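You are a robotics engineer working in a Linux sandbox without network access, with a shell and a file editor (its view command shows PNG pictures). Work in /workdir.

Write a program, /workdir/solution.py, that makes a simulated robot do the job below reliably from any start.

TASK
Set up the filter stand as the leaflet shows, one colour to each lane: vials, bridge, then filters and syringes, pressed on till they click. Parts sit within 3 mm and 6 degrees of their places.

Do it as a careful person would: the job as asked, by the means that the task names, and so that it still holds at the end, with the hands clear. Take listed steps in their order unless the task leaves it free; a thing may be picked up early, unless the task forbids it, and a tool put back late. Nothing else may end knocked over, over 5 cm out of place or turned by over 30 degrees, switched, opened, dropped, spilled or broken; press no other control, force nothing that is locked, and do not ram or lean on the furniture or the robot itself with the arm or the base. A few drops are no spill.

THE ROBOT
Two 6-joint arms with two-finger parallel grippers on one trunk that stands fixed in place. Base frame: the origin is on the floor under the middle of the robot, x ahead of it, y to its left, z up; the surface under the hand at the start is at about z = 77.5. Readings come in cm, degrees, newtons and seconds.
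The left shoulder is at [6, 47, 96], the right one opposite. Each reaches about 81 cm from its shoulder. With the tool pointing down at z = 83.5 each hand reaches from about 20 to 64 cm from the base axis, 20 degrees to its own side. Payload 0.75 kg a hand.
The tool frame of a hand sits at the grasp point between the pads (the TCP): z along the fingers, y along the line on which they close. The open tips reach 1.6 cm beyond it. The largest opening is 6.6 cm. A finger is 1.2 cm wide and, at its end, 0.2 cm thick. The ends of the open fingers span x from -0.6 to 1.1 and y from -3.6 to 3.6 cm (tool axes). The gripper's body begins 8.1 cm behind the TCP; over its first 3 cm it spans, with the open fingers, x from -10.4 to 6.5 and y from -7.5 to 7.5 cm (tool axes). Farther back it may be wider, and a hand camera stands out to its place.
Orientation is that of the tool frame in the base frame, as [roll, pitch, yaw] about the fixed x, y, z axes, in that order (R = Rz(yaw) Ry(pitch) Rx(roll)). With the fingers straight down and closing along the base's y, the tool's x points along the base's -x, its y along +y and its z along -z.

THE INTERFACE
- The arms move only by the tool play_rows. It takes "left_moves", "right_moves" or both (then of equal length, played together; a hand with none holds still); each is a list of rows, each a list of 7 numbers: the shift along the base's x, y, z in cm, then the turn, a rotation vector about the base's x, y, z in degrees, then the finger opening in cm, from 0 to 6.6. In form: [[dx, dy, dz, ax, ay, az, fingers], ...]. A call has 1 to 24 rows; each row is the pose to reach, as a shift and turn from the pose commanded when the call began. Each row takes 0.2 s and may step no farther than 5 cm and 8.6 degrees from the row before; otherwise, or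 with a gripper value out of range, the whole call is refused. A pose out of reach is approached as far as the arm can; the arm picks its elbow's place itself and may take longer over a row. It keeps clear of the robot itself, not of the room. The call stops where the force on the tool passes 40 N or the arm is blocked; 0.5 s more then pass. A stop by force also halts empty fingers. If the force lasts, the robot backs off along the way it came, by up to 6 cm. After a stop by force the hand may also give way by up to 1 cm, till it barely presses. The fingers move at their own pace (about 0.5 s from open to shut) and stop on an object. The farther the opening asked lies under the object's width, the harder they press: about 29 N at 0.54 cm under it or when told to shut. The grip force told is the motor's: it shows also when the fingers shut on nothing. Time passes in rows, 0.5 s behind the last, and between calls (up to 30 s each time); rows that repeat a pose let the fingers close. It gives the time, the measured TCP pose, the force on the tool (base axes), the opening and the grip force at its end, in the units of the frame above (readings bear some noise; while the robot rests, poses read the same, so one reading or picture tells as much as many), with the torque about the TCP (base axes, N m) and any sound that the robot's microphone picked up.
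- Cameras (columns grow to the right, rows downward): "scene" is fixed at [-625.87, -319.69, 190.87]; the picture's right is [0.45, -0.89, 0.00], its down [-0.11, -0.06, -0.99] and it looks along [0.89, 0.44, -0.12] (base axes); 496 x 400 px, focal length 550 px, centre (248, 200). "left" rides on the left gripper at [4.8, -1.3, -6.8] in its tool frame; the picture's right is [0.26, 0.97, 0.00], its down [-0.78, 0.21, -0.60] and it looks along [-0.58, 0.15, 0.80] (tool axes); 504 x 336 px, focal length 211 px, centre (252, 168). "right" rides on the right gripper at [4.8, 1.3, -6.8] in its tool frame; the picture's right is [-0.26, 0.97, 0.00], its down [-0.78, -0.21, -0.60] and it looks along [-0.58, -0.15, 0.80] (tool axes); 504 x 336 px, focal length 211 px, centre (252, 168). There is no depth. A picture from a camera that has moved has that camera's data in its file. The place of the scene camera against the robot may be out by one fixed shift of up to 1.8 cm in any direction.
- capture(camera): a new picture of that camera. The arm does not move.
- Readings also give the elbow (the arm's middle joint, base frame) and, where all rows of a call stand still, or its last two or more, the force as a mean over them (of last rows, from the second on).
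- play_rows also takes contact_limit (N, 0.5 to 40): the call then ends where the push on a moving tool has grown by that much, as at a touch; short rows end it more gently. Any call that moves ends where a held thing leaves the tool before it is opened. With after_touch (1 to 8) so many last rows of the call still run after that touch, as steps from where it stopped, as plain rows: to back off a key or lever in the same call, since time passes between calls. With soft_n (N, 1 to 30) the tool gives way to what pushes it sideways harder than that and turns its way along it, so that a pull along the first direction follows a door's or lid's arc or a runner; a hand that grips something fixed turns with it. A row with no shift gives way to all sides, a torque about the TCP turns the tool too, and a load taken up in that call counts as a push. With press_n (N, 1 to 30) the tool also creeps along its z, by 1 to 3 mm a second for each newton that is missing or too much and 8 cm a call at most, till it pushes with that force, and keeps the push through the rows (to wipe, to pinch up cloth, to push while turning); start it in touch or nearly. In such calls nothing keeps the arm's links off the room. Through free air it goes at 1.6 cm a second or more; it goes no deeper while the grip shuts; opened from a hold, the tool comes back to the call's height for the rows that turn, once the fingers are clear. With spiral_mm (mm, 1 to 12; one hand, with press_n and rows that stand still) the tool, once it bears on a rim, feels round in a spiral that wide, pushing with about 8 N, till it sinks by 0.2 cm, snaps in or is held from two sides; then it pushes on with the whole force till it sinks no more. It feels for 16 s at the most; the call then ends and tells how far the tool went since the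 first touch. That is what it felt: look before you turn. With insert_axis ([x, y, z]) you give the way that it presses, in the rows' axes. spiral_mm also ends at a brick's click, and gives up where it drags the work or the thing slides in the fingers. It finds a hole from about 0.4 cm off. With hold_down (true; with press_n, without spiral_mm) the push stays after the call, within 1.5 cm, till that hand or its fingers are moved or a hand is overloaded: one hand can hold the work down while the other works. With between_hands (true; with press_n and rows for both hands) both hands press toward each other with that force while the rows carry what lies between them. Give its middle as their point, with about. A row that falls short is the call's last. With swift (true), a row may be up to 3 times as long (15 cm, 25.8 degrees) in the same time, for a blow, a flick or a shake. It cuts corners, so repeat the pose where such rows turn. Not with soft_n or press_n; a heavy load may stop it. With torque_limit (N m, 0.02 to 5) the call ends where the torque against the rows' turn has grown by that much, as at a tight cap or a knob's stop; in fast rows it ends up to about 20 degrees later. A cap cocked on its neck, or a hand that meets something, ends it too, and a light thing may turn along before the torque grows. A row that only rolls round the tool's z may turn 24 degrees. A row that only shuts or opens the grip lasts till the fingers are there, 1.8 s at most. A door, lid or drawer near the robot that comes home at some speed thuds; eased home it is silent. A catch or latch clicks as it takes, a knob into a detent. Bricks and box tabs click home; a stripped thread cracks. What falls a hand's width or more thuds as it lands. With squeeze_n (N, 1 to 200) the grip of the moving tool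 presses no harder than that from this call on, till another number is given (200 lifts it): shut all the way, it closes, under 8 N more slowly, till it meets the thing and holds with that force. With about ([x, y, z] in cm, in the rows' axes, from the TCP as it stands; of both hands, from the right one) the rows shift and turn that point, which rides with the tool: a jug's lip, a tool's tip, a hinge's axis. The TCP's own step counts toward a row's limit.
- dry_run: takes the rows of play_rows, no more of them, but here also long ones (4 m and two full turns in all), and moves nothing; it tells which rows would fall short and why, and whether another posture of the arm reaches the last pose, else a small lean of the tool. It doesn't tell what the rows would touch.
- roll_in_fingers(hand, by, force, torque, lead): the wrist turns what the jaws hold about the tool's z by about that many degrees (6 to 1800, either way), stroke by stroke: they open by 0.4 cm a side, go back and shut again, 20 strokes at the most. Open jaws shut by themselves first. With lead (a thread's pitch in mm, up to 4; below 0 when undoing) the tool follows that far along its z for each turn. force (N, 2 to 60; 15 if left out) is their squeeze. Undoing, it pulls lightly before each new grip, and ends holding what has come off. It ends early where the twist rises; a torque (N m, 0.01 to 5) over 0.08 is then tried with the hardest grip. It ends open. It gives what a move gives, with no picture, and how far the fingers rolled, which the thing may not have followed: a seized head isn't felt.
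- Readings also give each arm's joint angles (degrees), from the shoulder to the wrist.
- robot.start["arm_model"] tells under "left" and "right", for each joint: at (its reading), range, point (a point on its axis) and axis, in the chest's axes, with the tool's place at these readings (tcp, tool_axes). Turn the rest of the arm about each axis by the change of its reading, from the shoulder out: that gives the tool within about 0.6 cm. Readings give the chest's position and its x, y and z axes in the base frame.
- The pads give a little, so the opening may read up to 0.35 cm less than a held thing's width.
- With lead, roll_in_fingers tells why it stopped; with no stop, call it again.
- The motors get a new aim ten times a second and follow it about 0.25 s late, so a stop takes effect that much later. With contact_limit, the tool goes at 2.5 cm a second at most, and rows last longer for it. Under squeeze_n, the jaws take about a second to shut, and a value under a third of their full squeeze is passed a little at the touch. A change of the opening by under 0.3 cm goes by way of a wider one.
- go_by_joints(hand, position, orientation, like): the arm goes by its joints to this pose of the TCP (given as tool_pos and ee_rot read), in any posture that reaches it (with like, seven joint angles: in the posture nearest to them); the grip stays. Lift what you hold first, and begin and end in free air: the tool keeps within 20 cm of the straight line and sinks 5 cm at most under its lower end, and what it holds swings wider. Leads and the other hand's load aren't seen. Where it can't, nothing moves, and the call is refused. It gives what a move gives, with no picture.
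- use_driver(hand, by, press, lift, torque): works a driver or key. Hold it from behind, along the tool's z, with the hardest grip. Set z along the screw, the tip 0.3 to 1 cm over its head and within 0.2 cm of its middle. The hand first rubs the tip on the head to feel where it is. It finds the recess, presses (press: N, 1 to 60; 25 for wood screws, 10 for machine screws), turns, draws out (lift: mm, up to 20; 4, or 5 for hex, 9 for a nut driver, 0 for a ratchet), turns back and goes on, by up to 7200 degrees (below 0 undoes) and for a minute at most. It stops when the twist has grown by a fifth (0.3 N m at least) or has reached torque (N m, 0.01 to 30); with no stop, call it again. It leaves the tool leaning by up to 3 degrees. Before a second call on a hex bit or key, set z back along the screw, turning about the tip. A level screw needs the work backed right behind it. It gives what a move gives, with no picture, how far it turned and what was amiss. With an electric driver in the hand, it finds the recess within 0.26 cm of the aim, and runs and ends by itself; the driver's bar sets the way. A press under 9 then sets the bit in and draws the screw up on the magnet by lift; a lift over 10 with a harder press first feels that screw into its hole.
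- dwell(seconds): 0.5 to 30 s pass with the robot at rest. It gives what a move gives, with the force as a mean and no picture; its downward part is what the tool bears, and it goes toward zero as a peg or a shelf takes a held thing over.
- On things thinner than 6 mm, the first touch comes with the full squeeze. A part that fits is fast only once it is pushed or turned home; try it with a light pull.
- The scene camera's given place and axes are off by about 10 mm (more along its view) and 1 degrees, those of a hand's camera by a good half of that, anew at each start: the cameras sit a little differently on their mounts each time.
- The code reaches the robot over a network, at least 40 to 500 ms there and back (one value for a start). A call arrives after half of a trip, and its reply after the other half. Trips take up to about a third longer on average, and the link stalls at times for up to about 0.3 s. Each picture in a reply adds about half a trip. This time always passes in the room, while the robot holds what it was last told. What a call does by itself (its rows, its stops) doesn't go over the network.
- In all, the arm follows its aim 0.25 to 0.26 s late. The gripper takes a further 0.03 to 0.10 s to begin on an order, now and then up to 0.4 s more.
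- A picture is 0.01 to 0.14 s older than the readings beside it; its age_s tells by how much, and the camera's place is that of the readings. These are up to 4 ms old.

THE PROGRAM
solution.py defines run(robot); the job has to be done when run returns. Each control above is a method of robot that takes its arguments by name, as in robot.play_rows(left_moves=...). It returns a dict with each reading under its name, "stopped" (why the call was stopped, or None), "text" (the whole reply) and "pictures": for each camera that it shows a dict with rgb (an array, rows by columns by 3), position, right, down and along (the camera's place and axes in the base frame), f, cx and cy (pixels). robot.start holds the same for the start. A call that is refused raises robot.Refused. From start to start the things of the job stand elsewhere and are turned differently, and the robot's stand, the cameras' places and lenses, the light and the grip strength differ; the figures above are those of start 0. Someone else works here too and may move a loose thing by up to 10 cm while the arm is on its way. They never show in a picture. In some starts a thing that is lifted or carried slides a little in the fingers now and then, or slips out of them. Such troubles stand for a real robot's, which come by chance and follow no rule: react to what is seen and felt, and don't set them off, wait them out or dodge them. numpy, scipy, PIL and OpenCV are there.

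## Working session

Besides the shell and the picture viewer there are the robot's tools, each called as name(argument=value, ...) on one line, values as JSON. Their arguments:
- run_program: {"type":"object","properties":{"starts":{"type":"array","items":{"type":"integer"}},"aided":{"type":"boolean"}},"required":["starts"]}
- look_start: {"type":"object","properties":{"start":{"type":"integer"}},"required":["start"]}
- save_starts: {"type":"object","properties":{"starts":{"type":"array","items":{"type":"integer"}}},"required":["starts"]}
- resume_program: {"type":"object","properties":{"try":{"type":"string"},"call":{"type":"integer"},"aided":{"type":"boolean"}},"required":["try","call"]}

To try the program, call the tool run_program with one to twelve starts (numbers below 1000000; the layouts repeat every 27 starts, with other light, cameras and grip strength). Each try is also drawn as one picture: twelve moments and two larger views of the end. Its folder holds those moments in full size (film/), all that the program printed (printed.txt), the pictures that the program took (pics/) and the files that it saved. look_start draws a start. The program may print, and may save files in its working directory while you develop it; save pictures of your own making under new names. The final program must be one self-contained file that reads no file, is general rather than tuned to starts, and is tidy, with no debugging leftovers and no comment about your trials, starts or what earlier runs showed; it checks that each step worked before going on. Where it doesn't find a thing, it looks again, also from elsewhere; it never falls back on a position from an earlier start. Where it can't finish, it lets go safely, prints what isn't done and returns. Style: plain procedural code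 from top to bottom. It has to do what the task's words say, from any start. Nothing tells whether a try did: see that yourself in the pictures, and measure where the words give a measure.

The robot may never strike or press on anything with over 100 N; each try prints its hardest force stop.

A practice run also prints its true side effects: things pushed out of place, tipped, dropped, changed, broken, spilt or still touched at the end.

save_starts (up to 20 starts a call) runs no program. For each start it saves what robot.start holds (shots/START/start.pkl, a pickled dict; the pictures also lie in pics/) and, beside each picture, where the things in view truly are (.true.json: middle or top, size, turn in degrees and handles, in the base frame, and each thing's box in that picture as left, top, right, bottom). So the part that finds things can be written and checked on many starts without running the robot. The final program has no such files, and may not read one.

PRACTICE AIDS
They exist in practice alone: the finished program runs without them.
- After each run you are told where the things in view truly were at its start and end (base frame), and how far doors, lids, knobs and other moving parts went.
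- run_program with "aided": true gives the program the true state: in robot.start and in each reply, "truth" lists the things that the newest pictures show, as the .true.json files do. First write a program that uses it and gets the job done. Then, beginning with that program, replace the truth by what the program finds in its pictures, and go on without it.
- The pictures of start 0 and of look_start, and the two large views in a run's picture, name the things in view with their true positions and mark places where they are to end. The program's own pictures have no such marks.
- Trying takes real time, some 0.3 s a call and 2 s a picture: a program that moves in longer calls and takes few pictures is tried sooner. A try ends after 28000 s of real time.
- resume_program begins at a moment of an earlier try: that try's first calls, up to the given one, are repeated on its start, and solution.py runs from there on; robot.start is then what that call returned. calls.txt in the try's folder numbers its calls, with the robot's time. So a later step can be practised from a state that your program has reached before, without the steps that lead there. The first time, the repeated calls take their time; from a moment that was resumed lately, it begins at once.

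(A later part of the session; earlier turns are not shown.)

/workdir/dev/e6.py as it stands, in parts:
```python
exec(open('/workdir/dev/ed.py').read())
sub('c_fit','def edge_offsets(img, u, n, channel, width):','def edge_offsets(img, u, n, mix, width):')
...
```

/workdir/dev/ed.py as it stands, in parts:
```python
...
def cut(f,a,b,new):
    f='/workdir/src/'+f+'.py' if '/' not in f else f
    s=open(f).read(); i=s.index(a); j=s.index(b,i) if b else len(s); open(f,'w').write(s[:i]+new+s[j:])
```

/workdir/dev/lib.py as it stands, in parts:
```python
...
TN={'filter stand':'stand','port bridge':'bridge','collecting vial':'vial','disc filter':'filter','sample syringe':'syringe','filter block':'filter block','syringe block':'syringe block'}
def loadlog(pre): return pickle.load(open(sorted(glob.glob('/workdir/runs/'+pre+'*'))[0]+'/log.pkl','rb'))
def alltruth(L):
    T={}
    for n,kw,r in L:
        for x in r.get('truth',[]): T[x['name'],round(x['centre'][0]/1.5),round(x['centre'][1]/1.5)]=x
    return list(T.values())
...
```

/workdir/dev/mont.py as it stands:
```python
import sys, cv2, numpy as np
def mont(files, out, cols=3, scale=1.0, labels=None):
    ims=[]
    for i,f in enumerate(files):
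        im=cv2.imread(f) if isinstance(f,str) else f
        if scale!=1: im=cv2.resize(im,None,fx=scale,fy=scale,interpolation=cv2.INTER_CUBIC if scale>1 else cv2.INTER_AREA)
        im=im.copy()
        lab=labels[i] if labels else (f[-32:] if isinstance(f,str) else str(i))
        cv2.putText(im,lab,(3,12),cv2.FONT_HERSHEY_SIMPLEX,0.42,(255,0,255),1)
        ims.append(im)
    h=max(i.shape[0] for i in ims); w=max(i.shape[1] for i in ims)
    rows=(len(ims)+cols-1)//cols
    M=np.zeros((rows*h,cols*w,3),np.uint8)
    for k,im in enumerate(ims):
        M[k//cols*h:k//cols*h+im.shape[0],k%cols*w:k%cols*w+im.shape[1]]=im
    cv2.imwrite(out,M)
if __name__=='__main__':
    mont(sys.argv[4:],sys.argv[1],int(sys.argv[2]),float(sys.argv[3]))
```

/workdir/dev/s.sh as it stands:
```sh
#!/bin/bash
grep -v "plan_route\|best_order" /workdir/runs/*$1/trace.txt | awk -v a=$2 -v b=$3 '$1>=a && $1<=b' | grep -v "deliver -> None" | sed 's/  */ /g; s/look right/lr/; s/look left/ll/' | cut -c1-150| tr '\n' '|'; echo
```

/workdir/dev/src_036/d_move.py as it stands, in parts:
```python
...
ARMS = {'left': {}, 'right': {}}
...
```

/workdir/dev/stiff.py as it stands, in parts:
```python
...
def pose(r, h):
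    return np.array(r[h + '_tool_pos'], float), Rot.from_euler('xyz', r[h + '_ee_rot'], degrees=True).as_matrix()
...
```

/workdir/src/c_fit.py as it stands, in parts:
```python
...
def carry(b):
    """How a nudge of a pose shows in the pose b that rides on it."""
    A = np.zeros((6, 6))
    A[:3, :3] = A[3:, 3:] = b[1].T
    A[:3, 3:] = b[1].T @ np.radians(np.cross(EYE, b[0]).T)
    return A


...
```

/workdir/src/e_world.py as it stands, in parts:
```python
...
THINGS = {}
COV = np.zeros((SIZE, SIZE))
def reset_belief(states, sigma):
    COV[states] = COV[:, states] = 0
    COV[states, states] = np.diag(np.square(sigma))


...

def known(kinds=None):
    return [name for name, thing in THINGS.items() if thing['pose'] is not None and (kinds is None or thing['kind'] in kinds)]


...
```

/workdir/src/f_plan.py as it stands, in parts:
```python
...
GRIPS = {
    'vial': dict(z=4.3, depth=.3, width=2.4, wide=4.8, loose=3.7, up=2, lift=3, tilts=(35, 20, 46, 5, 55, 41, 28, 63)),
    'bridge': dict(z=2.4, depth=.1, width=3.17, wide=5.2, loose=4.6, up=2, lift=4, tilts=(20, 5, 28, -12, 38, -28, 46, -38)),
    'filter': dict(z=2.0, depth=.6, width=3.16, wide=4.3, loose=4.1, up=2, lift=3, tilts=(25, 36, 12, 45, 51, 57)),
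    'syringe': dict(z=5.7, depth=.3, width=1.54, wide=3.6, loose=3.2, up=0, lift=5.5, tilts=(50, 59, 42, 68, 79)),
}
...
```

```bash
cd /workdir && cat dev/d12.py && python dev/d12.py 2>&1 | tail -40; ls runs 2>/dev/null | tail -5; ls; cat dev/x18.py dev/tail.py dev/res.py dev/an.py
```

```text
exec(open('/workdir/dev/an.py').read())
tag=sys.argv[1]; L=loadlog(tag); out=[]; n=0; held=set(); last={}
for i,(k,kw,r) in enumerate(L):
    if k=='capture' or k=='start': continue
    st=r.get('state',{}); n+=len(set(st)-held); held=set(st)
    for h in ARMS:
        op=r[h+'_opening']
        if st and h+'_moves' in kw and kw[h+'_moves'][-1][6]==0 and op<.5 and last.get(h,0)>.5: out.append((i,list(st),op))
        last[h]=op
    if r.get('heard') and 'snap' not in r['heard']: out.append((i,r['heard']))
print(tag,'carries',n,out)
Traceback (most recent call last):
  File "/workdir/dev/d12.py", line 2, in <module>
    tag=sys.argv[1]; L=loadlog(tag); out=[]; n=0; held=set(); last={}
        ~~~~~~~~^^^
IndexError: list index out of range
038_start166
038_start168
038_start170
038_start173
038_start175
dev
mk.sh
pics
runs
shots
solution.py
src
start0
view

def run(robot):
    ROBOT['it'] = robot
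    begin(robot.start)
    survey()
    rng = np.random.default_rng(int(abs(where('stand')[0][0]) * 1000))
    dropped = []
    for kind, z in (('vial', 6), ('filter', 12), ('syringe', 15), ('vial', 6), ('filter', 12), ('syringe', 15), ('bridge', 12)):
        scenes = None
        for name in rng.permutation(known([kind])):
            name = str(name)
            scenes = {h: surroundings(h, name, (view_pose(OTHER[h], HOME), 6.6)) for h in ARMS}
            goal = where('stand')[0] + z * UP, where('stand')[1]
            cost, h, twist, k = plan_carry(name, where(name), goal, scenes, WORST)
            if h: break
        if not h: continue
        park(OTHER[h])
        if not take(h, name, twist, HOLDS[kind][k][1]): continue
        tw = best_twist(h, kind, goal, invert(THINGS[name]['pose']), GRIPS[kind]['loose'], surroundings(h))[1]
        stops = tw is not None and find_way(h, aim(h, *applied(goal, tw, invert(THINGS[name]['pose'])), ARMS[h]['cal']))
        if stops:
            path = eased(h, stops); n = max(1, int(len(path) * rng.uniform(.25, .8)))
            follow(h, path[:n])
        p = where(name)[0]
        ARMS[h]['grip'] = GRIPS[kind]['width'] + .6; inch(h, np.zeros(6), 3)
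        THINGS[name].update(on=None, pose=None); set_grip(h, 6.6); glide(h, backed(jaw(h), 3, 3))
        say('DROPPED', name, p); print(name, p)
    for h in ARMS: park(h)
    for h in ARMS:
        for view in SECOND_ROUND + ROUND:
            if travel(h, view_pose(h, view)): look(h)


# ---- dev only
import pickle, time, traceback, copy
np.set_printoptions(precision=2, suppress=True, linewidth=200)
LOG, TRACE = [], []
def say(*a): TRACE.append('%3d %s' % (len(LOG) - 1, ' '.join(str(v) for v in a)))
class Spy:
    def __init__(s, r): s.r = r; s.start = r.start; s.Refused = r.Refused; LOG.append(('start', {}, dict(r.start)))
    def __getattr__(s, name):
        def f(**kw):
            if len(LOG) > 800: raise RuntimeError('too many calls')
            try: r = getattr(s.r, name)(**kw)
            except s.r.Refused as e: say('REFUSED', name, e); raise
            LOG.append((name, kw, dict(r)))
            if name != 'capture':
                old = {h: dict(a) for h, a in ARMS.items()}; n0 = len(SOUNDS); note(r); del SOUNDS[n0:]
                LOG[-1][2]['state'] = {n: where(n) for n in known() if root(n) in ARMS}
                for h in ARMS: ARMS[h].update(old[h])
            if r.get('stopped') or r.get('heard') or 'out of reach' in r['text']: say('   !!', name, r.get('stopped'), r.get('heard'), 'REACH' * ('out of reach' in r['text']))
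            return r
        return f
def _traced(fname):
    g = globals()[fname]
    def f(*a, **k):
        t = time.process_time(); say(' ' * _traced.d + fname, *[v for v in a if isinstance(v, (str, float, int))]); _traced.d += 1
        try: r = g(*a, **k)
        finally: _traced.d -= 1
        n = len(TRACE)
        if fname in ('look', 'survey'):
            LOG[-1][2]['belief'] = copy.deepcopy(({n: (t['on'], t['pose']) for n, t in THINGS.items()}, {h: {k: v for k, v in a.items() if k != 'picture'} for h, a in ARMS.items()}, COV.copy(), BARE.copy()))
        out = ''.join(sorted(''.join(w[0] for w in n.split()) + ' ' for n in r)) if isinstance(r, set) else ' '.join(''.join(w[0] for w in n.split()) + '!' * (not v) for n, v in r.items() if v is not None) if isinstance(r, dict) else '' if fname == 'survey' else [v for v in r if isinstance(v, (str, float, int))] if isinstance(r, tuple) else r
        if TRACE[-1].split()[1] == fname and '->' not in TRACE[-1]: TRACE[-1] += ' -> %s' % (out,)
        else: say(' ' * _traced.d + fname, '->', out)
        return r
    globals()[fname] = f
_traced.d = 0
for _f in 'survey look take fit_part deliver lower set_down snap_in put_away search press_again lay_down'.split():
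    if _f in globals() and _f != 'put': _traced(_f)
_travel = travel
def travel(h, pose):
    r = _travel(h, pose)
    if not r: say('   travel FAILED', h, pose[0])
    return r
_take = take
def take(h, name, twist, hold):
    g = applied(where(name), twist, hold); say('  plan', h, name, 'at', where(name)[0], 'tilt %.0f az %.0f' % (np.degrees(np.arccos(-g[1][2, 2])), bearing(np.cross(g[1][:, 1], UP))))
    return _take(h, name, twist, hold)
_put = put
def put(name, on, pose, sigma):
    if on is None and 'belief' in str([k for r in LOG[:30] for k in r[2]]): say('   put', name, pose[0], 'was', where(name)[0] if THINGS[name]['pose'] is not None else None)
    _put(name, on, pose, sigma)
_run = run
def run(robot):
    try: _run(Spy(robot))
    except Exception: traceback.print_exc(); TRACE.append(traceback.format_exc())
    finally:
        pickle.dump(LOG, open('log.pkl', 'wb')); open('trace.txt', 'w').write('\n'.join(TRACE) + '\n')
        print('calls', len(LOG), 'cpu %.0f' % time.process_time(), 'heard', [r.get('heard') for n, k, r in LOG if r.get('heard')])

import pickle
def resume(robot, tag, i):
    L = pickle.load(open('/workdir/runs/%s/log.pkl' % tag, 'rb'))
    ROBOT['it'] = robot; begin(L[0][2])
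    j = max(j for j in range(i + 1) if 'belief' in L[j][2]); T, A, C = L[j][2]['belief'][:3]
    for n, (on, pose) in T.items(): THINGS[n].update(on=on, pose=pose)
    for h in A: ARMS[h].update(A[h])
    COV[:] = C
    if len(L[j][2]['belief']) > 3: BARE[:] = L[j][2]['belief'][3]
    for n, kw, r in L[j + 1:i + 1]:
        for h in ARMS:
            if h + '_moves' in kw:
                w = np.array(kw[h + '_moves'][-1]); p, R = chain(h, ARMS[h]['command'])[:2]
                ARMS[h].update(command=joints(h, p + w[:3], turn(w[3:6]) @ R), grip=w[6], lead=np.zeros(6))
    for h in ARMS:
        k = max(k for k in range(i + 1) if L[k][0] == 'capture' and L[k][1]['camera'] == h)
        ARMS[h]['picture'] = picture(h, L[k][2]['pictures'][h])
    note(robot.start if 'left_tool_pos' in robot.start else L[i - 1][2])
    say('resumed', tag, i, 'pos diff', [norm(read_pose(L[i][2], h)[0] - chain(h, ARMS[h]['q'])[0]) for h in ARMS if L[i][0] != 'capture'])
exec(open('/workdir/dev/lib.py').read())
def restore(L,i):
    begin(L[0][2])
    for j in range(i,-1,-1):
        if 'belief' in L[j][2]:
            T,A,C=L[j][2]['belief'][:3]
            for n,(on,pose) in T.items(): THINGS[n].update(on=on,pose=pose)
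            for h in A: ARMS[h].update(pickle.loads(pickle.dumps(A[h])))
            COV[:]=C; return j
def tr(r,name):
    k=THINGS[name]['kind']; p=r['state'][name][0] if name in r.get('state',{}) else where(name)[0]
    c=[x for x in r.get('truth',[]) if TN.get(x['name'])==k]
    return min(c,key=lambda x:norm(p-np.r_[x['centre'][:2],x['foot_top_z'][0]])) if c else None
if __name__=='__main__' and len(sys.argv)>2 and sys.argv[0].endswith('an.py'):
    L=loadlog(sys.argv[1])
    for span_ in sys.argv[2:]:
      a,b=map(int,span_.split('-')); lastq={}
      for i in range(a,b+1):
        n,kw,r=L[i]; restore(L,i)
        if n=='capture': print(i,'capture'); continue
        h='left' if 'left_moves' in kw or kw.get('hand')=='left' else 'right'
        q=joints(h,*read_pose(r,h)); s='%d %s %2d dq %s F %s op %.2f'%(i,h[0],len(kw.get(h+'_moves',[])),q-lastq.get(h,q),np.round(r[h+'_wrist_force']),r[h+'_opening']); lastq[h]=q
        for name,p in r['state'].items():
            if THINGS[seat(name)[0]]['pose'] is None: continue
            g=seat_pose(seat(name)); s+=' | est %s tilt %.1f'%(p[0]-g[0],np.degrees(np.arccos(min(1,p[1][2,2]))))
            x=tr(r,name); st=[y for y in r.get('truth',[]) if y['name']=='filter stand']; st=st or [y for y in alltruth(L[:i]) if y['name']=='filter stand'][-1:]
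            if x and st:
                c=THINGS[name]['colour']; gx=np.array(st[0]['centre'][:2])+rz(bearing(where('stand')[1][:,0]))[:2,0]*(LANES[c] if c is not None else 0)
                z0={'vial':.65,'bridge':7.1,'filter':9.95,'syringe':12.08}[THINGS[name]['kind']]+TABLE
                s+=' true %s t%s'%(np.r_[x['centre'][:2]-gx,x['foot_top_z'][0]-z0],x['tilt'])
        print(s.replace('[ ','[').replace('  ',' ').replace('  ',' '),r.get('heard') or '')
def commands(L):
    cmd={h:read_pose(L[0][2],h) for h in ARMS}; out={}
    for i,(n,kw,r) in enumerate(L):
        if n=='go_by_joints': cmd[kw['hand']]=(np.array(kw['position']),Rot.from_euler('xyz',kw['orientation'],degrees=True).as_matrix())
        if n=='play_rows':
            for h in ARMS:
                if h+'_moves' in kw:
                    w=np.array(kw[h+'_moves'][-1]); cmd[h]=(cmd[h][0]+w[:3],turn(w[3:6])@cmd[h][1]); out[i]=(h,joints(h,*cmd[h]),joints(h,*read_pose(r,h)),len(kw[h+'_moves']))
    return out
def scatter(x,y,c=None,label='',xl=None,yl=None,w=400,hh=300):
    im=np.full((hh,w,3),255,np.uint8); xl=xl or (min(x),max(x)); yl=yl or (min(y),max(y))
    X=lambda a,b:(int(35+(a-xl[0])/(xl[1]-xl[0])*(w-45)),int(hh-20-(b-yl[0])/(yl[1]-yl[0])*(hh-40)))
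    for lim,ax in((xl,0),(yl,1)):
        st=min([s for s in(.01,.02,.05,.1,.2,.5,1,2,5,10,20,50) if (lim[1]-lim[0])/s<9])
        for v in np.arange(np.ceil(lim[0]/st)*st,lim[1],st):
            a,b=(X(v,yl[0]),X(v,yl[1])) if ax==0 else (X(xl[0],v),X(xl[1],v)); cv2.line(im,a,b,(150,)*3 if abs(v)<1e-9 else (225,)*3); cv2.putText(im,'%g'%round(v,3),(a[0]-10,a[1]+14) if ax==0 else (2,a[1]+4),0,.35,(0,0,0))
    c=np.zeros(len(x)) if c is None else np.array(c,float); C=cv2.applyColorMap((255*(c-c.min())/(np.ptp(c)+1e-9)).astype(np.uint8),cv2.COLORMAP_JET)[:,0]
    for a,b,k in zip(x,y,C): cv2.circle(im,X(a,b),2,k.tolist(),-1)
    cv2.putText(im,label,(40,14),0,.45,(0,0,0)); return im
```

```bash
cd /workdir && for r in $(ls runs | grep -E '^0(2[7-9]|3[0-7])'); do [ -f runs/$r/log.pkl ] && python dev/d12.py $r 2>&1 | tail -1 | cut -c1-250; done
```

```text
027_start109 carries 17 [(868, 'thud, thud, thud, thud'), (1147, 'thud, thud, thud'), (1401, 'thud')]
027_start112 carries 13 []
027_start114 carries 13 []
027_start115 carries 14 []
027_start116 carries 15 [(979, 'thud'), (1018, 'pop')]
027_start118 carries 13 [(727, 'thud, thud'), (1464, ['yellow syringe'], 0.0), (1464, 'thud'), (2254, ['red syringe'], 0.0), (2254, 'thud, thud')]
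027_start119 carries 19 []
027_start121 carries 13 []
027_start122 carries 12 []
027_start127 carries 11 []
027_start131 carries 13 []
027_start134 carries 15 [(867, ['green syringe'], 0.0), (867, 'thud'), (868, 'thud')]
028_start112 carries 1 []
029_start112 carries 1 []
030_start131 carries 1 [(45, 'pop')]
031_start131 carries 1 [(3, 'pop')]
032_start131 carries 3 [(3, 'pop')]
033_start112 carries 1 []
034_start112 carries 1 []
035_start131 carries 1 [(2, 'pop')]
036_start131 carries 3 [(2, 'pop'), (61, 'pop')]
037_start135 carries 13 []
037_start137 carries 5 [(147, ['bridge'], 0.0)]
037_start138 carries 13 []
037_start140 carries 13 []
037_start144 carries 13 []
037_start150 carries 14 []
037_start151 carries 14 []
037_start152 carries 14 []
037_start153 carries 13 []
037_start155 carries 13 [(372, 'pop')]
037_start156 carries 13 [(313, 'pop'), (448, 'pop')]
037_start157 carries 13 []
```

```bash
cd /workdir && cat dev/d15.py dev/d16.py dev/lib.py dev/a3.py; python dev/d15.py
```

```text
exec(open('/workdir/dev/an.py').read())
for tag in sorted(os.listdir('/workdir/runs')):
    if not tag.startswith('038'): continue
    L=loadlog(tag); T=alltruth(L[-48:])
    print(tag[-3:],[(TN[x['name']][0],x['centre'],x['tilt'],x['foot_top_z'][0]) for x in T if TN.get(x['name']) in GRIPS and x['tilt']>4])
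L=loadlog('038_start173'); last=None
for i,(n,kw,r) in enumerate(L):
    for x in r.get('truth',[]):
        if x['name']=='filter stand' and x['centre']!=last: print(i,r.get('time_s'),x['centre'],r.get('left_tool_pos'),r.get('right_tool_pos')); last=x['centre']
# crops of fallen things from the nearest views
exec(open('/workdir/dev/an.py').read())
kind=sys.argv[1]; ims=[]; lab=[]
for tag in sorted(os.listdir('/workdir/runs')):
    if not tag.startswith('038'): continue
    L=loadlog(tag); T=alltruth(L[-48:]); i0=len(L)-48
    for x in T:
        if TN.get(x['name'])!=kind or x['tilt']<4 or x['centre'][2]<70: continue
        V=[]
        for i in range(i0,len(L)):
            if L[i][0]!='capture' or not any(norm(np.subtract(y['centre'],x['centre']))<.5 for y in L[i][2]['truth']): continue
            restore(L,i); h=L[i][1]['camera']; pic=picture(h,L[i][2]['pictures'][h]); c=camera(pic); Y=(np.array([x['centre']])-c[0])@c[1]; u=project(Y,pic['lens'])
            if in_picture(u,Y[:,2],15)[0] and not hidden(invert(invert(ARMS[h]['camera']))[0],placed(Y,ARMS[h]['camera']),pic['fingers'],.3)[0]: V.append((Y[0,2],u[0],pic['img']))
        for d,u,img in sorted(V,key=lambda v:v[0])[:2]:
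            s=200/(211/d*float(sys.argv[2])); M=np.array([[-s,0,100+s*u[0]],[0,-s,100+s*u[1]]])
            im=cv2.warpAffine(cv2.cvtColor((255*(img/255.)**.8).astype(np.uint8),cv2.COLOR_RGB2BGR),M,(200,200),flags=cv2.INTER_CUBIC)
            cv2.putText(im,'%s t%d d%.0f'%(tag[-3:],x['tilt'],d),(3,12),0,.4,(255,0,255)); ims.append(im)
while len(ims)%8: ims.append(0*ims[0])
cv2.imwrite('view/%s.png'%kind,np.vstack([np.hstack(ims[k:k+8]) for k in range(0,len(ims),8)]))
import sys,glob,pickle,time,os
import numpy as np
sys.path.insert(0,'/workdir/dev')
from mont import mont
for f in sorted(glob.glob('/workdir/src/*.py')): exec(compile(open(f).read(),f,'exec'))
np.set_printoptions(precision=2, suppress=True, linewidth=220)
TN={'filter stand':'stand','port bridge':'bridge','collecting vial':'vial','disc filter':'filter','sample syringe':'syringe','filter block':'filter block','syringe block':'syringe block'}
def loadlog(pre): return pickle.load(open(sorted(glob.glob('/workdir/runs/'+pre+'*'))[0]+'/log.pkl','rb'))
def alltruth(L):
    T={}
    for n,kw,r in L:
        for x in r.get('truth',[]): T[x['name'],round(x['centre'][0]/1.5),round(x['centre'][1]/1.5)]=x
    return list(T.values())
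def overlay(pic,s=2,names=None):
    im=cv2.resize(cv2.cvtColor((255*(pic['img']/255.)**.8).astype(np.uint8),cv2.COLOR_RGB2BGR),None,fx=s,fy=s,interpolation=cv2.INTER_CUBIC)
    items=[(finger_outline(pic.get('op',ARMS[pic['hand']]['opening'])),invert(ARMS[pic['hand']]['camera']))]
    for name in names or known():
        rel=relation(pic,name)[0]; items.append((viewer(pic,name)(rel),rel))
    for E,rel in items:
        for p in project(E[0]@rel[1].T+rel[0],pic['lens']):
            if np.abs(p).max()<2000: cv2.circle(im,(int((p[0]+.5)*s),int((p[1]+.5)*s)),1 if s>1 else 0,(255,0,255),-1)
    return cv2.rotate(im,cv2.ROTATE_180)
exec(open('/workdir/dev/an.py').read())
ims=[];lab=[]
for spec in sys.argv[3:]:
  run,calls=spec.split(':'); L=loadlog(run)
  for i in map(int,calls.split(',')):
    while L[i][0]!='capture': i+=1
    restore(L,i); h=L[i][1]['camera']; pic=picture(h,L[i][2]['pictures'][h]); ARMS[h]['q']=pic['q']
    ims.append(overlay(pic,2 if float(sys.argv[2])>1 else 1)); lab.append(run.split('start')[-1]+':'+str(i))
mont(ims,'/workdir/view/a.png',int(sys.argv[1]),float(sys.argv[2])/(2 if float(sys.argv[2])>1 else 1),lab)
162 [('v', [28.2, 34.8, 78.8], 93, 77.0), ('s', [57.2, 2.0, 78.6], 87, 76.5), ('s', [53.2, 25.1, 78.6], 87, 76.6), ('v', [46.8, 43.7, 79.5], 72, 77.1)]
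163 [('v', [54.5, 3.7, 80.6], 93, 78.7), ('v', [46.3, -7.6, 78.7], 93, 76.6), ('s', [34.7, -7.6, 79.7], 75, 76.3), ('s', [77.9, -34.8, 78.6], 87, 76.6), ('f', [49.2, -20.4, 78.9], 141, 76.5), ('f', [48.2, -16.4, 78.7], 35, 76.4)]
165 [('f', [44.9, 24.2, 80.6], 35, 78.2), ('s', [59.9, 20.5, 78.6], 87, 76.9), ('s', [38.9, -1.0, 78.6], 87, 76.5), ('f', [58.7, 7.9, 78.9], 141, 76.6), ('v', [54.9, 27.1, 80.3], 180, 77.5), ('v', [52.8, 42.6, 78.8], 93, 77.2)]
166 [('b', [37.1, 43.4, 1.7], 144, -0.7), ('f', [42.4, -12.0, 78.9], 141, 76.7), ('s', [53.0, -28.0, 78.6], 87, 77.0), ('s', [67.9, -2.3, 78.6], 87, 76.5), ('v', [63.1, 17.7, 78.8], 93, 76.6), ('v', [67.0, 16.8, 78.7], 93, 76.6), ('f', [24.3, -40.3, 1.4], 141, -1.1)]
168 [('f', [57.5, 16.9, 79.8], 8, 78.1), ('s', [61.7, 0.9, 78.6], 87, 76.5), ('s', [57.3, -0.3, 79.8], 73, 76.3), ('v', [34.4, 7.8, 78.7], 93, 76.7)]
170 [('b', [55.2, -9.7, 80.8], 169, 76.7), ('v', [29.3, 1.7, 78.8], 93, 76.8), ('s', [64.0, -16.0, 78.6], 87, 76.9), ('s', [47.8, -7.2, 80.3], 89, 78.7), ('f', [49.8, -24.9, 78.9], 141, 76.5)]
173 [('b', [28.7, 1.1, 79.1], 90, 77.5), ('v', [53.0, 13.6, 78.8], 93, 77.2), ('v', [47.2, 16.9, 78.7], 93, 76.6), ('s', [57.1, -1.5, 80.3], 89, 78.4), ('f', [53.3, -9.2, 78.7], 35, 76.5), ('f', [55.3, -13.8, 78.7], 35, 76.3), ('s', [74.8, -14.7, 78.6], 87, 76.6)]
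175 [('b', [40.9, -0.1, 79.1], 90, 77.5), ('s', [60.5, -12.5, 78.6], 87, 76.5), ('v', [57.1, 23.0, 78.8], 93, 76.8), ('v', [58.7, 20.8, 78.7], 93, 76.7), ('f', [66.2, 4.8, 78.9], 141, 76.5), ('s', [62.5, -4.4, 79.1], 95, 76.9)]
0 0.0 [55.3, -6.9, 82.5] [34.59, 7.6, 102.2] [36.37, -29.75, 109.22]
48 80.9 [57.5, 0.4, 82.5] [20.89, 31.16, 107.95] [45.24, -31.27, 89.84]
```

```bash
cd /workdir && dev/s.sh 037_start135 14 60; python - <<'E'
exec(open('/workdir/dev/an.py').read())
for tag,i in (('027_start118',1464),('027_start118',2254),('027_start134',867),('037_start137',147)):
    L=loadlog(tag)
    for j in range(i-3,i+1):
        n,kw,r=L[j]
        if n=='capture': print(j,'capture'); continue
        h='left' if 'left_moves' in kw or kw.get('hand')=='left' else 'right'
        print(tag,j,len(kw.get(h+'_moves',[])),r[h+'_tool_pos'],r[h+'_wrist_force'],r[h+'_opening'],r['stopped'],r['time_s'])
E
```

```text
 32 deliver green vial| 32 plan left green vial at [50.57 30.55 77.44] tilt 35 az -148| 32 take left green vial| 34 ll green vial -> s b rv yv gv gf sb| 36 ll green vial -> s b rv gv gf| 40 take -> True| 40 fit_part left green vial| 42 ll stand -> s gv| 44 ll green vial -> s gv| 45 set_down left green vial 1.25| 45 lower left green vial 0.35 -> True| 58 set_down -> True| 60 fit_part -> True| 60 ll green vial -> s gv|
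1461 capture
027_start118 1462 17 [29.95, -61.94, 106.02] [-4.2, 4.3, -1.5] 1.54 None 2702.5
1463 capture
027_start118 1464 24 [37.18, -46.79, 119.62] [7.0, 0.2, 8.6] 0.0 stopped in row 16 (right hand): the held thing left the tool; the commanded pose is now the measured one 2707.6
027_start118 2251 6 [44.99, -8.97, 94.34] [9.1, 11.6, -2.1] 1.41 None 4246.1
2252 capture
027_start118 2253 10 [22.46, 29.79, 106.23] [4.7, -8.7, 5.6] 3.54 None 4249.2
027_start118 2254 24 [43.87, -21.36, 106.82] [-6.7, -6.2, -3.5] 0.0 stopped in row 13 (right hand): the held thing left the tool; the commanded pose is now the measured one 4252.6
864 capture
027_start134 865 9 [26.15, 28.04, 107.63] [-3.1, 7.5, -6.9] 1.57 None 1559.0
866 capture
027_start134 867 6 [25.6, 23.93, 106.5] [3.8, -7.2, 4.8] 0.0 stopped in row 4 (left hand): the held thing left the tool; the commanded pose is now the measured one 1561.1
037_start137 144 2 [34.21, 13.25, 79.79] [0.2, 0.9, 2.6] 5.22 None 228.5
037_start137 145 4 [34.18, 13.25, 79.77] [-1.5, 2.7, 0.3] 3.15 None 229.9
037_start137 146 6 [34.12, 13.19, 83.29] [0.3, 0.8, -7.8] 3.15 None 231.6
037_start137 147 24 [40.45, 6.87, 90.03] [0.7, -0.3, -0.7] 0.0 stopped in row 24 (left hand): the held thing left the tool; the commanded pose is now the measured one 238.2
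```

```bash
cd /workdir && python dev/a3.py 2 1.6 037_start135:33,35,41,43 && python dev/d16.py vial 9
```

```text
(no output)
```

View /workdir/view/a.png

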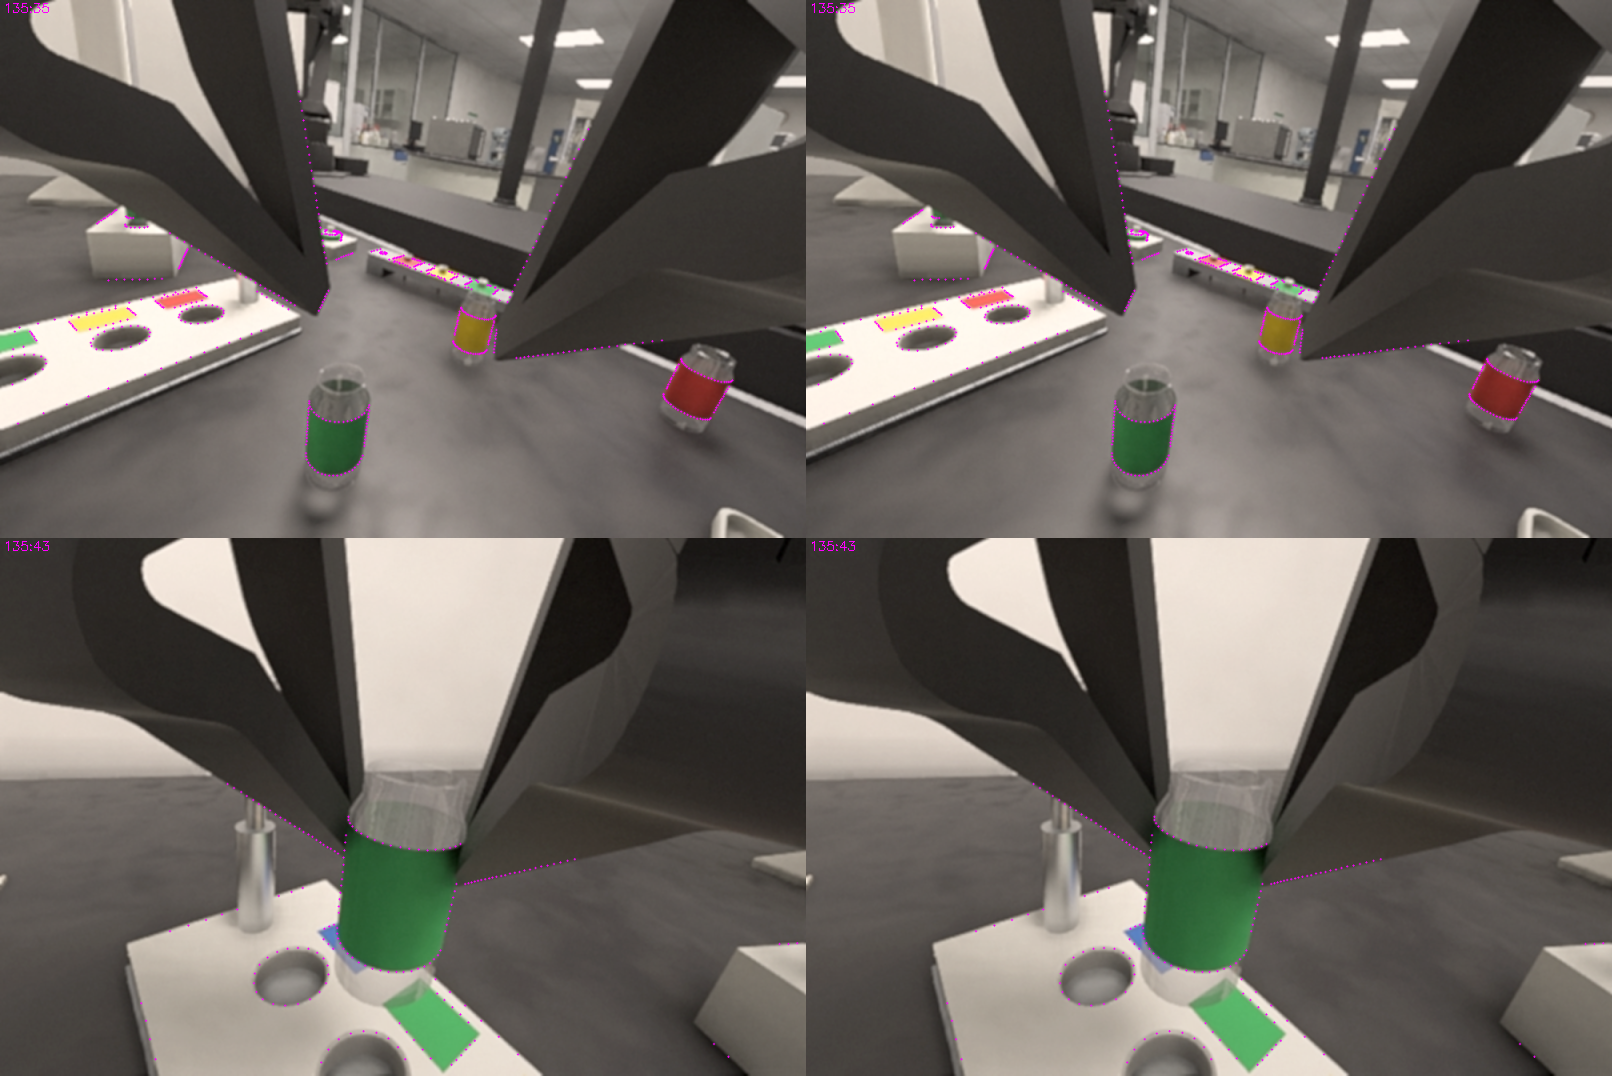

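```bash
cd /workdir && python - <<'E'
exec(open('/workdir/dev/an.py').read())
for tag in ('038_start162','038_start175','038_start173'):
    L=loadlog(tag); T=alltruth(L[-48:]); print(tag,len(L))
    for x in T:
        if TN.get(x['name']) in GRIPS and x['tilt']>4: print(x)
print([x for x in T if x['name']=='collecting vial'][:4])
print(set(x['name'] for x in T))
for tag in sorted(os.listdir('runs')):
    if tag.startswith('038'): print(tag,len(loadlog(tag)), open('runs/'+tag+'/calls.txt').read().split('\n')[-2][:100])
E
```

```text
038_start162 165
{'name': 'collecting vial', 'centre': [28.2, 34.8, 78.8], 'size': [2.8, 2.8, 5.7], 'yaw': 34.0, 'tilt': 93, 'foot_top_z': [77.0, 80.5]}
{'name': 'sample syringe', 'centre': [57.2, 2.0, 78.6], 'size': [2.6, 2.6, 12.2], 'yaw': 86.0, 'tilt': 87, 'foot_top_z': [76.5, 80.8]}
{'name': 'sample syringe', 'centre': [53.2, 25.1, 78.6], 'size': [2.6, 2.6, 12.2], 'yaw': -72.0, 'tilt': 87, 'foot_top_z': [76.6, 80.7]}
{'name': 'collecting vial', 'centre': [46.8, 43.7, 79.5], 'size': [2.8, 2.8, 5.7], 'yaw': 130.0, 'tilt': 72, 'foot_top_z': [77.1, 82.0]}
038_start175 182
{'name': 'port bridge', 'centre': [40.9, -0.1, 79.1], 'size': [25.2, 3.2, 3.6], 'yaw': 96.0, 'tilt': 90, 'foot_top_z': [77.5, 80.7]}
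{'name': 'sample syringe', 'centre': [60.5, -12.5, 78.6], 'size': [2.6, 2.6, 12.2], 'yaw': -79.0, 'tilt': 87, 'foot_top_z': [76.5, 80.8]}
{'name': 'collecting vial', 'centre': [57.1, 23.0, 78.8], 'size': [2.8, 2.8, 5.7], 'yaw': 139.0, 'tilt': 93, 'foot_top_z': [76.8, 80.8]}
{'name': 'collecting vial', 'centre': [58.7, 20.8, 78.7], 'size': [2.8, 2.8, 5.7], 'yaw': 153.0, 'tilt': 93, 'foot_top_z': [76.7, 80.8]}
{'name': 'disc filter', 'centre': [66.2, 4.8, 78.9], 'size': [3.3, 3.3, 2.8], 'yaw': -22.0, 'tilt': 141, 'foot_top_z': [76.5, 81.3]}
{'name': 'sample syringe', 'centre': [62.5, -4.4, 79.1], 'size': [2.6, 2.6, 12.2], 'yaw': 115.0, 'tilt': 95, 'foot_top_z': [76.9, 81.2]}
038_start173 178
{'name': 'port bridge', 'centre': [28.7, 1.1, 79.1], 'size': [25.2, 3.2, 3.6], 'yaw': 37.0, 'tilt': 90, 'foot_top_z': [77.5, 80.7]}
{'name': 'collecting vial', 'centre': [53.0, 13.6, 78.8], 'size': [2.8, 2.8, 5.7], 'yaw': 161.0, 'tilt': 93, 'foot_top_z': [77.2, 80.3]}
{'name': 'collecting vial', 'centre': [47.2, 16.9, 78.7], 'size': [2.8, 2.8, 5.7], 'yaw': 162.0, 'tilt': 93, 'foot_top_z': [76.6, 80.8]}
{'name': 'sample syringe', 'centre': [57.1, -1.5, 80.3], 'size': [2.6, 2.6, 12.2], 'yaw': -139.0, 'tilt': 89, 'foot_top_z': [78.4, 82.1]}
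{'name': 'disc filter', 'centre': [53.3, -9.2, 78.7], 'size': [3.3, 3.3, 2.8], 'yaw': -131.0, 'tilt': 35, 'foot_top_z': [76.5, 81.0]}
{'name': 'disc filter', 'centre': [55.3, -13.8, 78.7], 'size': [3.3, 3.3, 2.8], 'yaw': -39.0, 'tilt': 35, 'foot_top_z': [76.3, 81.1]}
{'name': 'sample syringe', 'centre': [74.8, -14.7, 78.6], 'size': [2.6, 2.6, 12.2], 'yaw': -37.0, 'tilt': 87, 'foot_top_z': [76.6, 80.7]}
[{'name': 'collecting vial', 'centre': [53.0, 13.6, 78.8], 'size': [2.8, 2.8, 5.7], 'yaw': 161.0, 'tilt': 93, 'foot_top_z': [77.2, 80.3]}, {'name': 'collecting vial', 'centre': [61.2, 29.7, 80.3], 'size': [2.8, 2.8, 5.7], 'yaw': -40.0, 'tilt': 0, 'foot_top_z': [77.5, 83.2]}, {'name': 'collecting vial', 'centre': [36.3, 18.7, 80.3], 'size': [2.8, 2.8, 5.7], 'yaw': 20.0, 'tilt': 0, 'foot_top_z': [77.5, 83.2]}, {'name': 'collecting vial', 'centre': [47.2, 16.9, 78.7], 'size': [2.8, 2.8, 5.7], 'yaw': 162.0, 'tilt': 93, 'foot_top_z': [76.6, 80.8]}]
{'collecting vial', 'disc filter', 'filter leaflet', 'port bridge', 'vial tray', 'sample syringe', 'syringe block', 'monitor', 'filter block', 'filter stand'}
038_start162 165 164 303.0 s capture
038_start163 164 163 280.4 s capture
038_start165 168 167 343.3 s capture
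038_start166 223 222 390.4 s capture
038_start168 161 160 270.0 s capture
038_start170 169 168 283.8 s capture
038_start173 178 177 293.8 s capture
038_start175 182 181 318.8 s capture
```

```bash
cd /workdir && cp -r src dev/src_037 && cat dev/ed.py && python - <<'E'
exec(open('/workdir/dev/ed.py').read())
f='src/e_world.py'
cut(f,"def put(name, on, pose, sigma):","def known(",'''def spread(name, pose, sigma):
    """The covariance of a thing's pose, from sigma along and about the axes of the hand or the support that it is on."""
    A = carry(pose) if THINGS[name]['on'] in ARMS else np.kron(np.eye(2), pose[1].T)
    cov = A @ np.diag(np.square(sigma)) @ A.T
    if THINGS[name]['colour'] is not None:
        cov[5] = cov[:, 5] = 0
    return cov


def loosen(name, sigma):
    """Allows for a thing having shifted."""
    thing = THINGS[name]
    COV[thing['states'], thing['states']] += spread(name, thing['pose'], sigma)


def put(name, on, pose, sigma):
    """Takes a thing to be at this pose on the table (None), on another thing or in a hand."""
    THINGS[name].update(on=on, pose=pose)
    reset_belief(THINGS[name]['states'], np.zeros(6))
    loosen(name, sigma)


''')
E
grep -n "def known" -B3 -A3 src/e_world.py
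```

```text
def sub(f,a,b,n=1):
    f='/workdir/src/'+f+'.py' if '/' not in f else f
    s=open(f).read(); assert s.count(a)>=1,(f,a); open(f,'w').write(s.replace(a,b) if n==0 else s.replace(a,b,n))
def cut(f,a,b,new):
    f='/workdir/src/'+f+'.py' if '/' not in f else f
    s=open(f).read(); i=s.index(a); j=s.index(b,i) if b else len(s); open(f,'w').write(s[:i]+new+s[j:])
40-    loosen(name, sigma)
41-
42-
43:def known(kinds=None):
44-    return [name for name, thing in THINGS.items() if thing['pose'] is not None and (kinds is None or thing['kind'] in kinds)]
45-
46-
```

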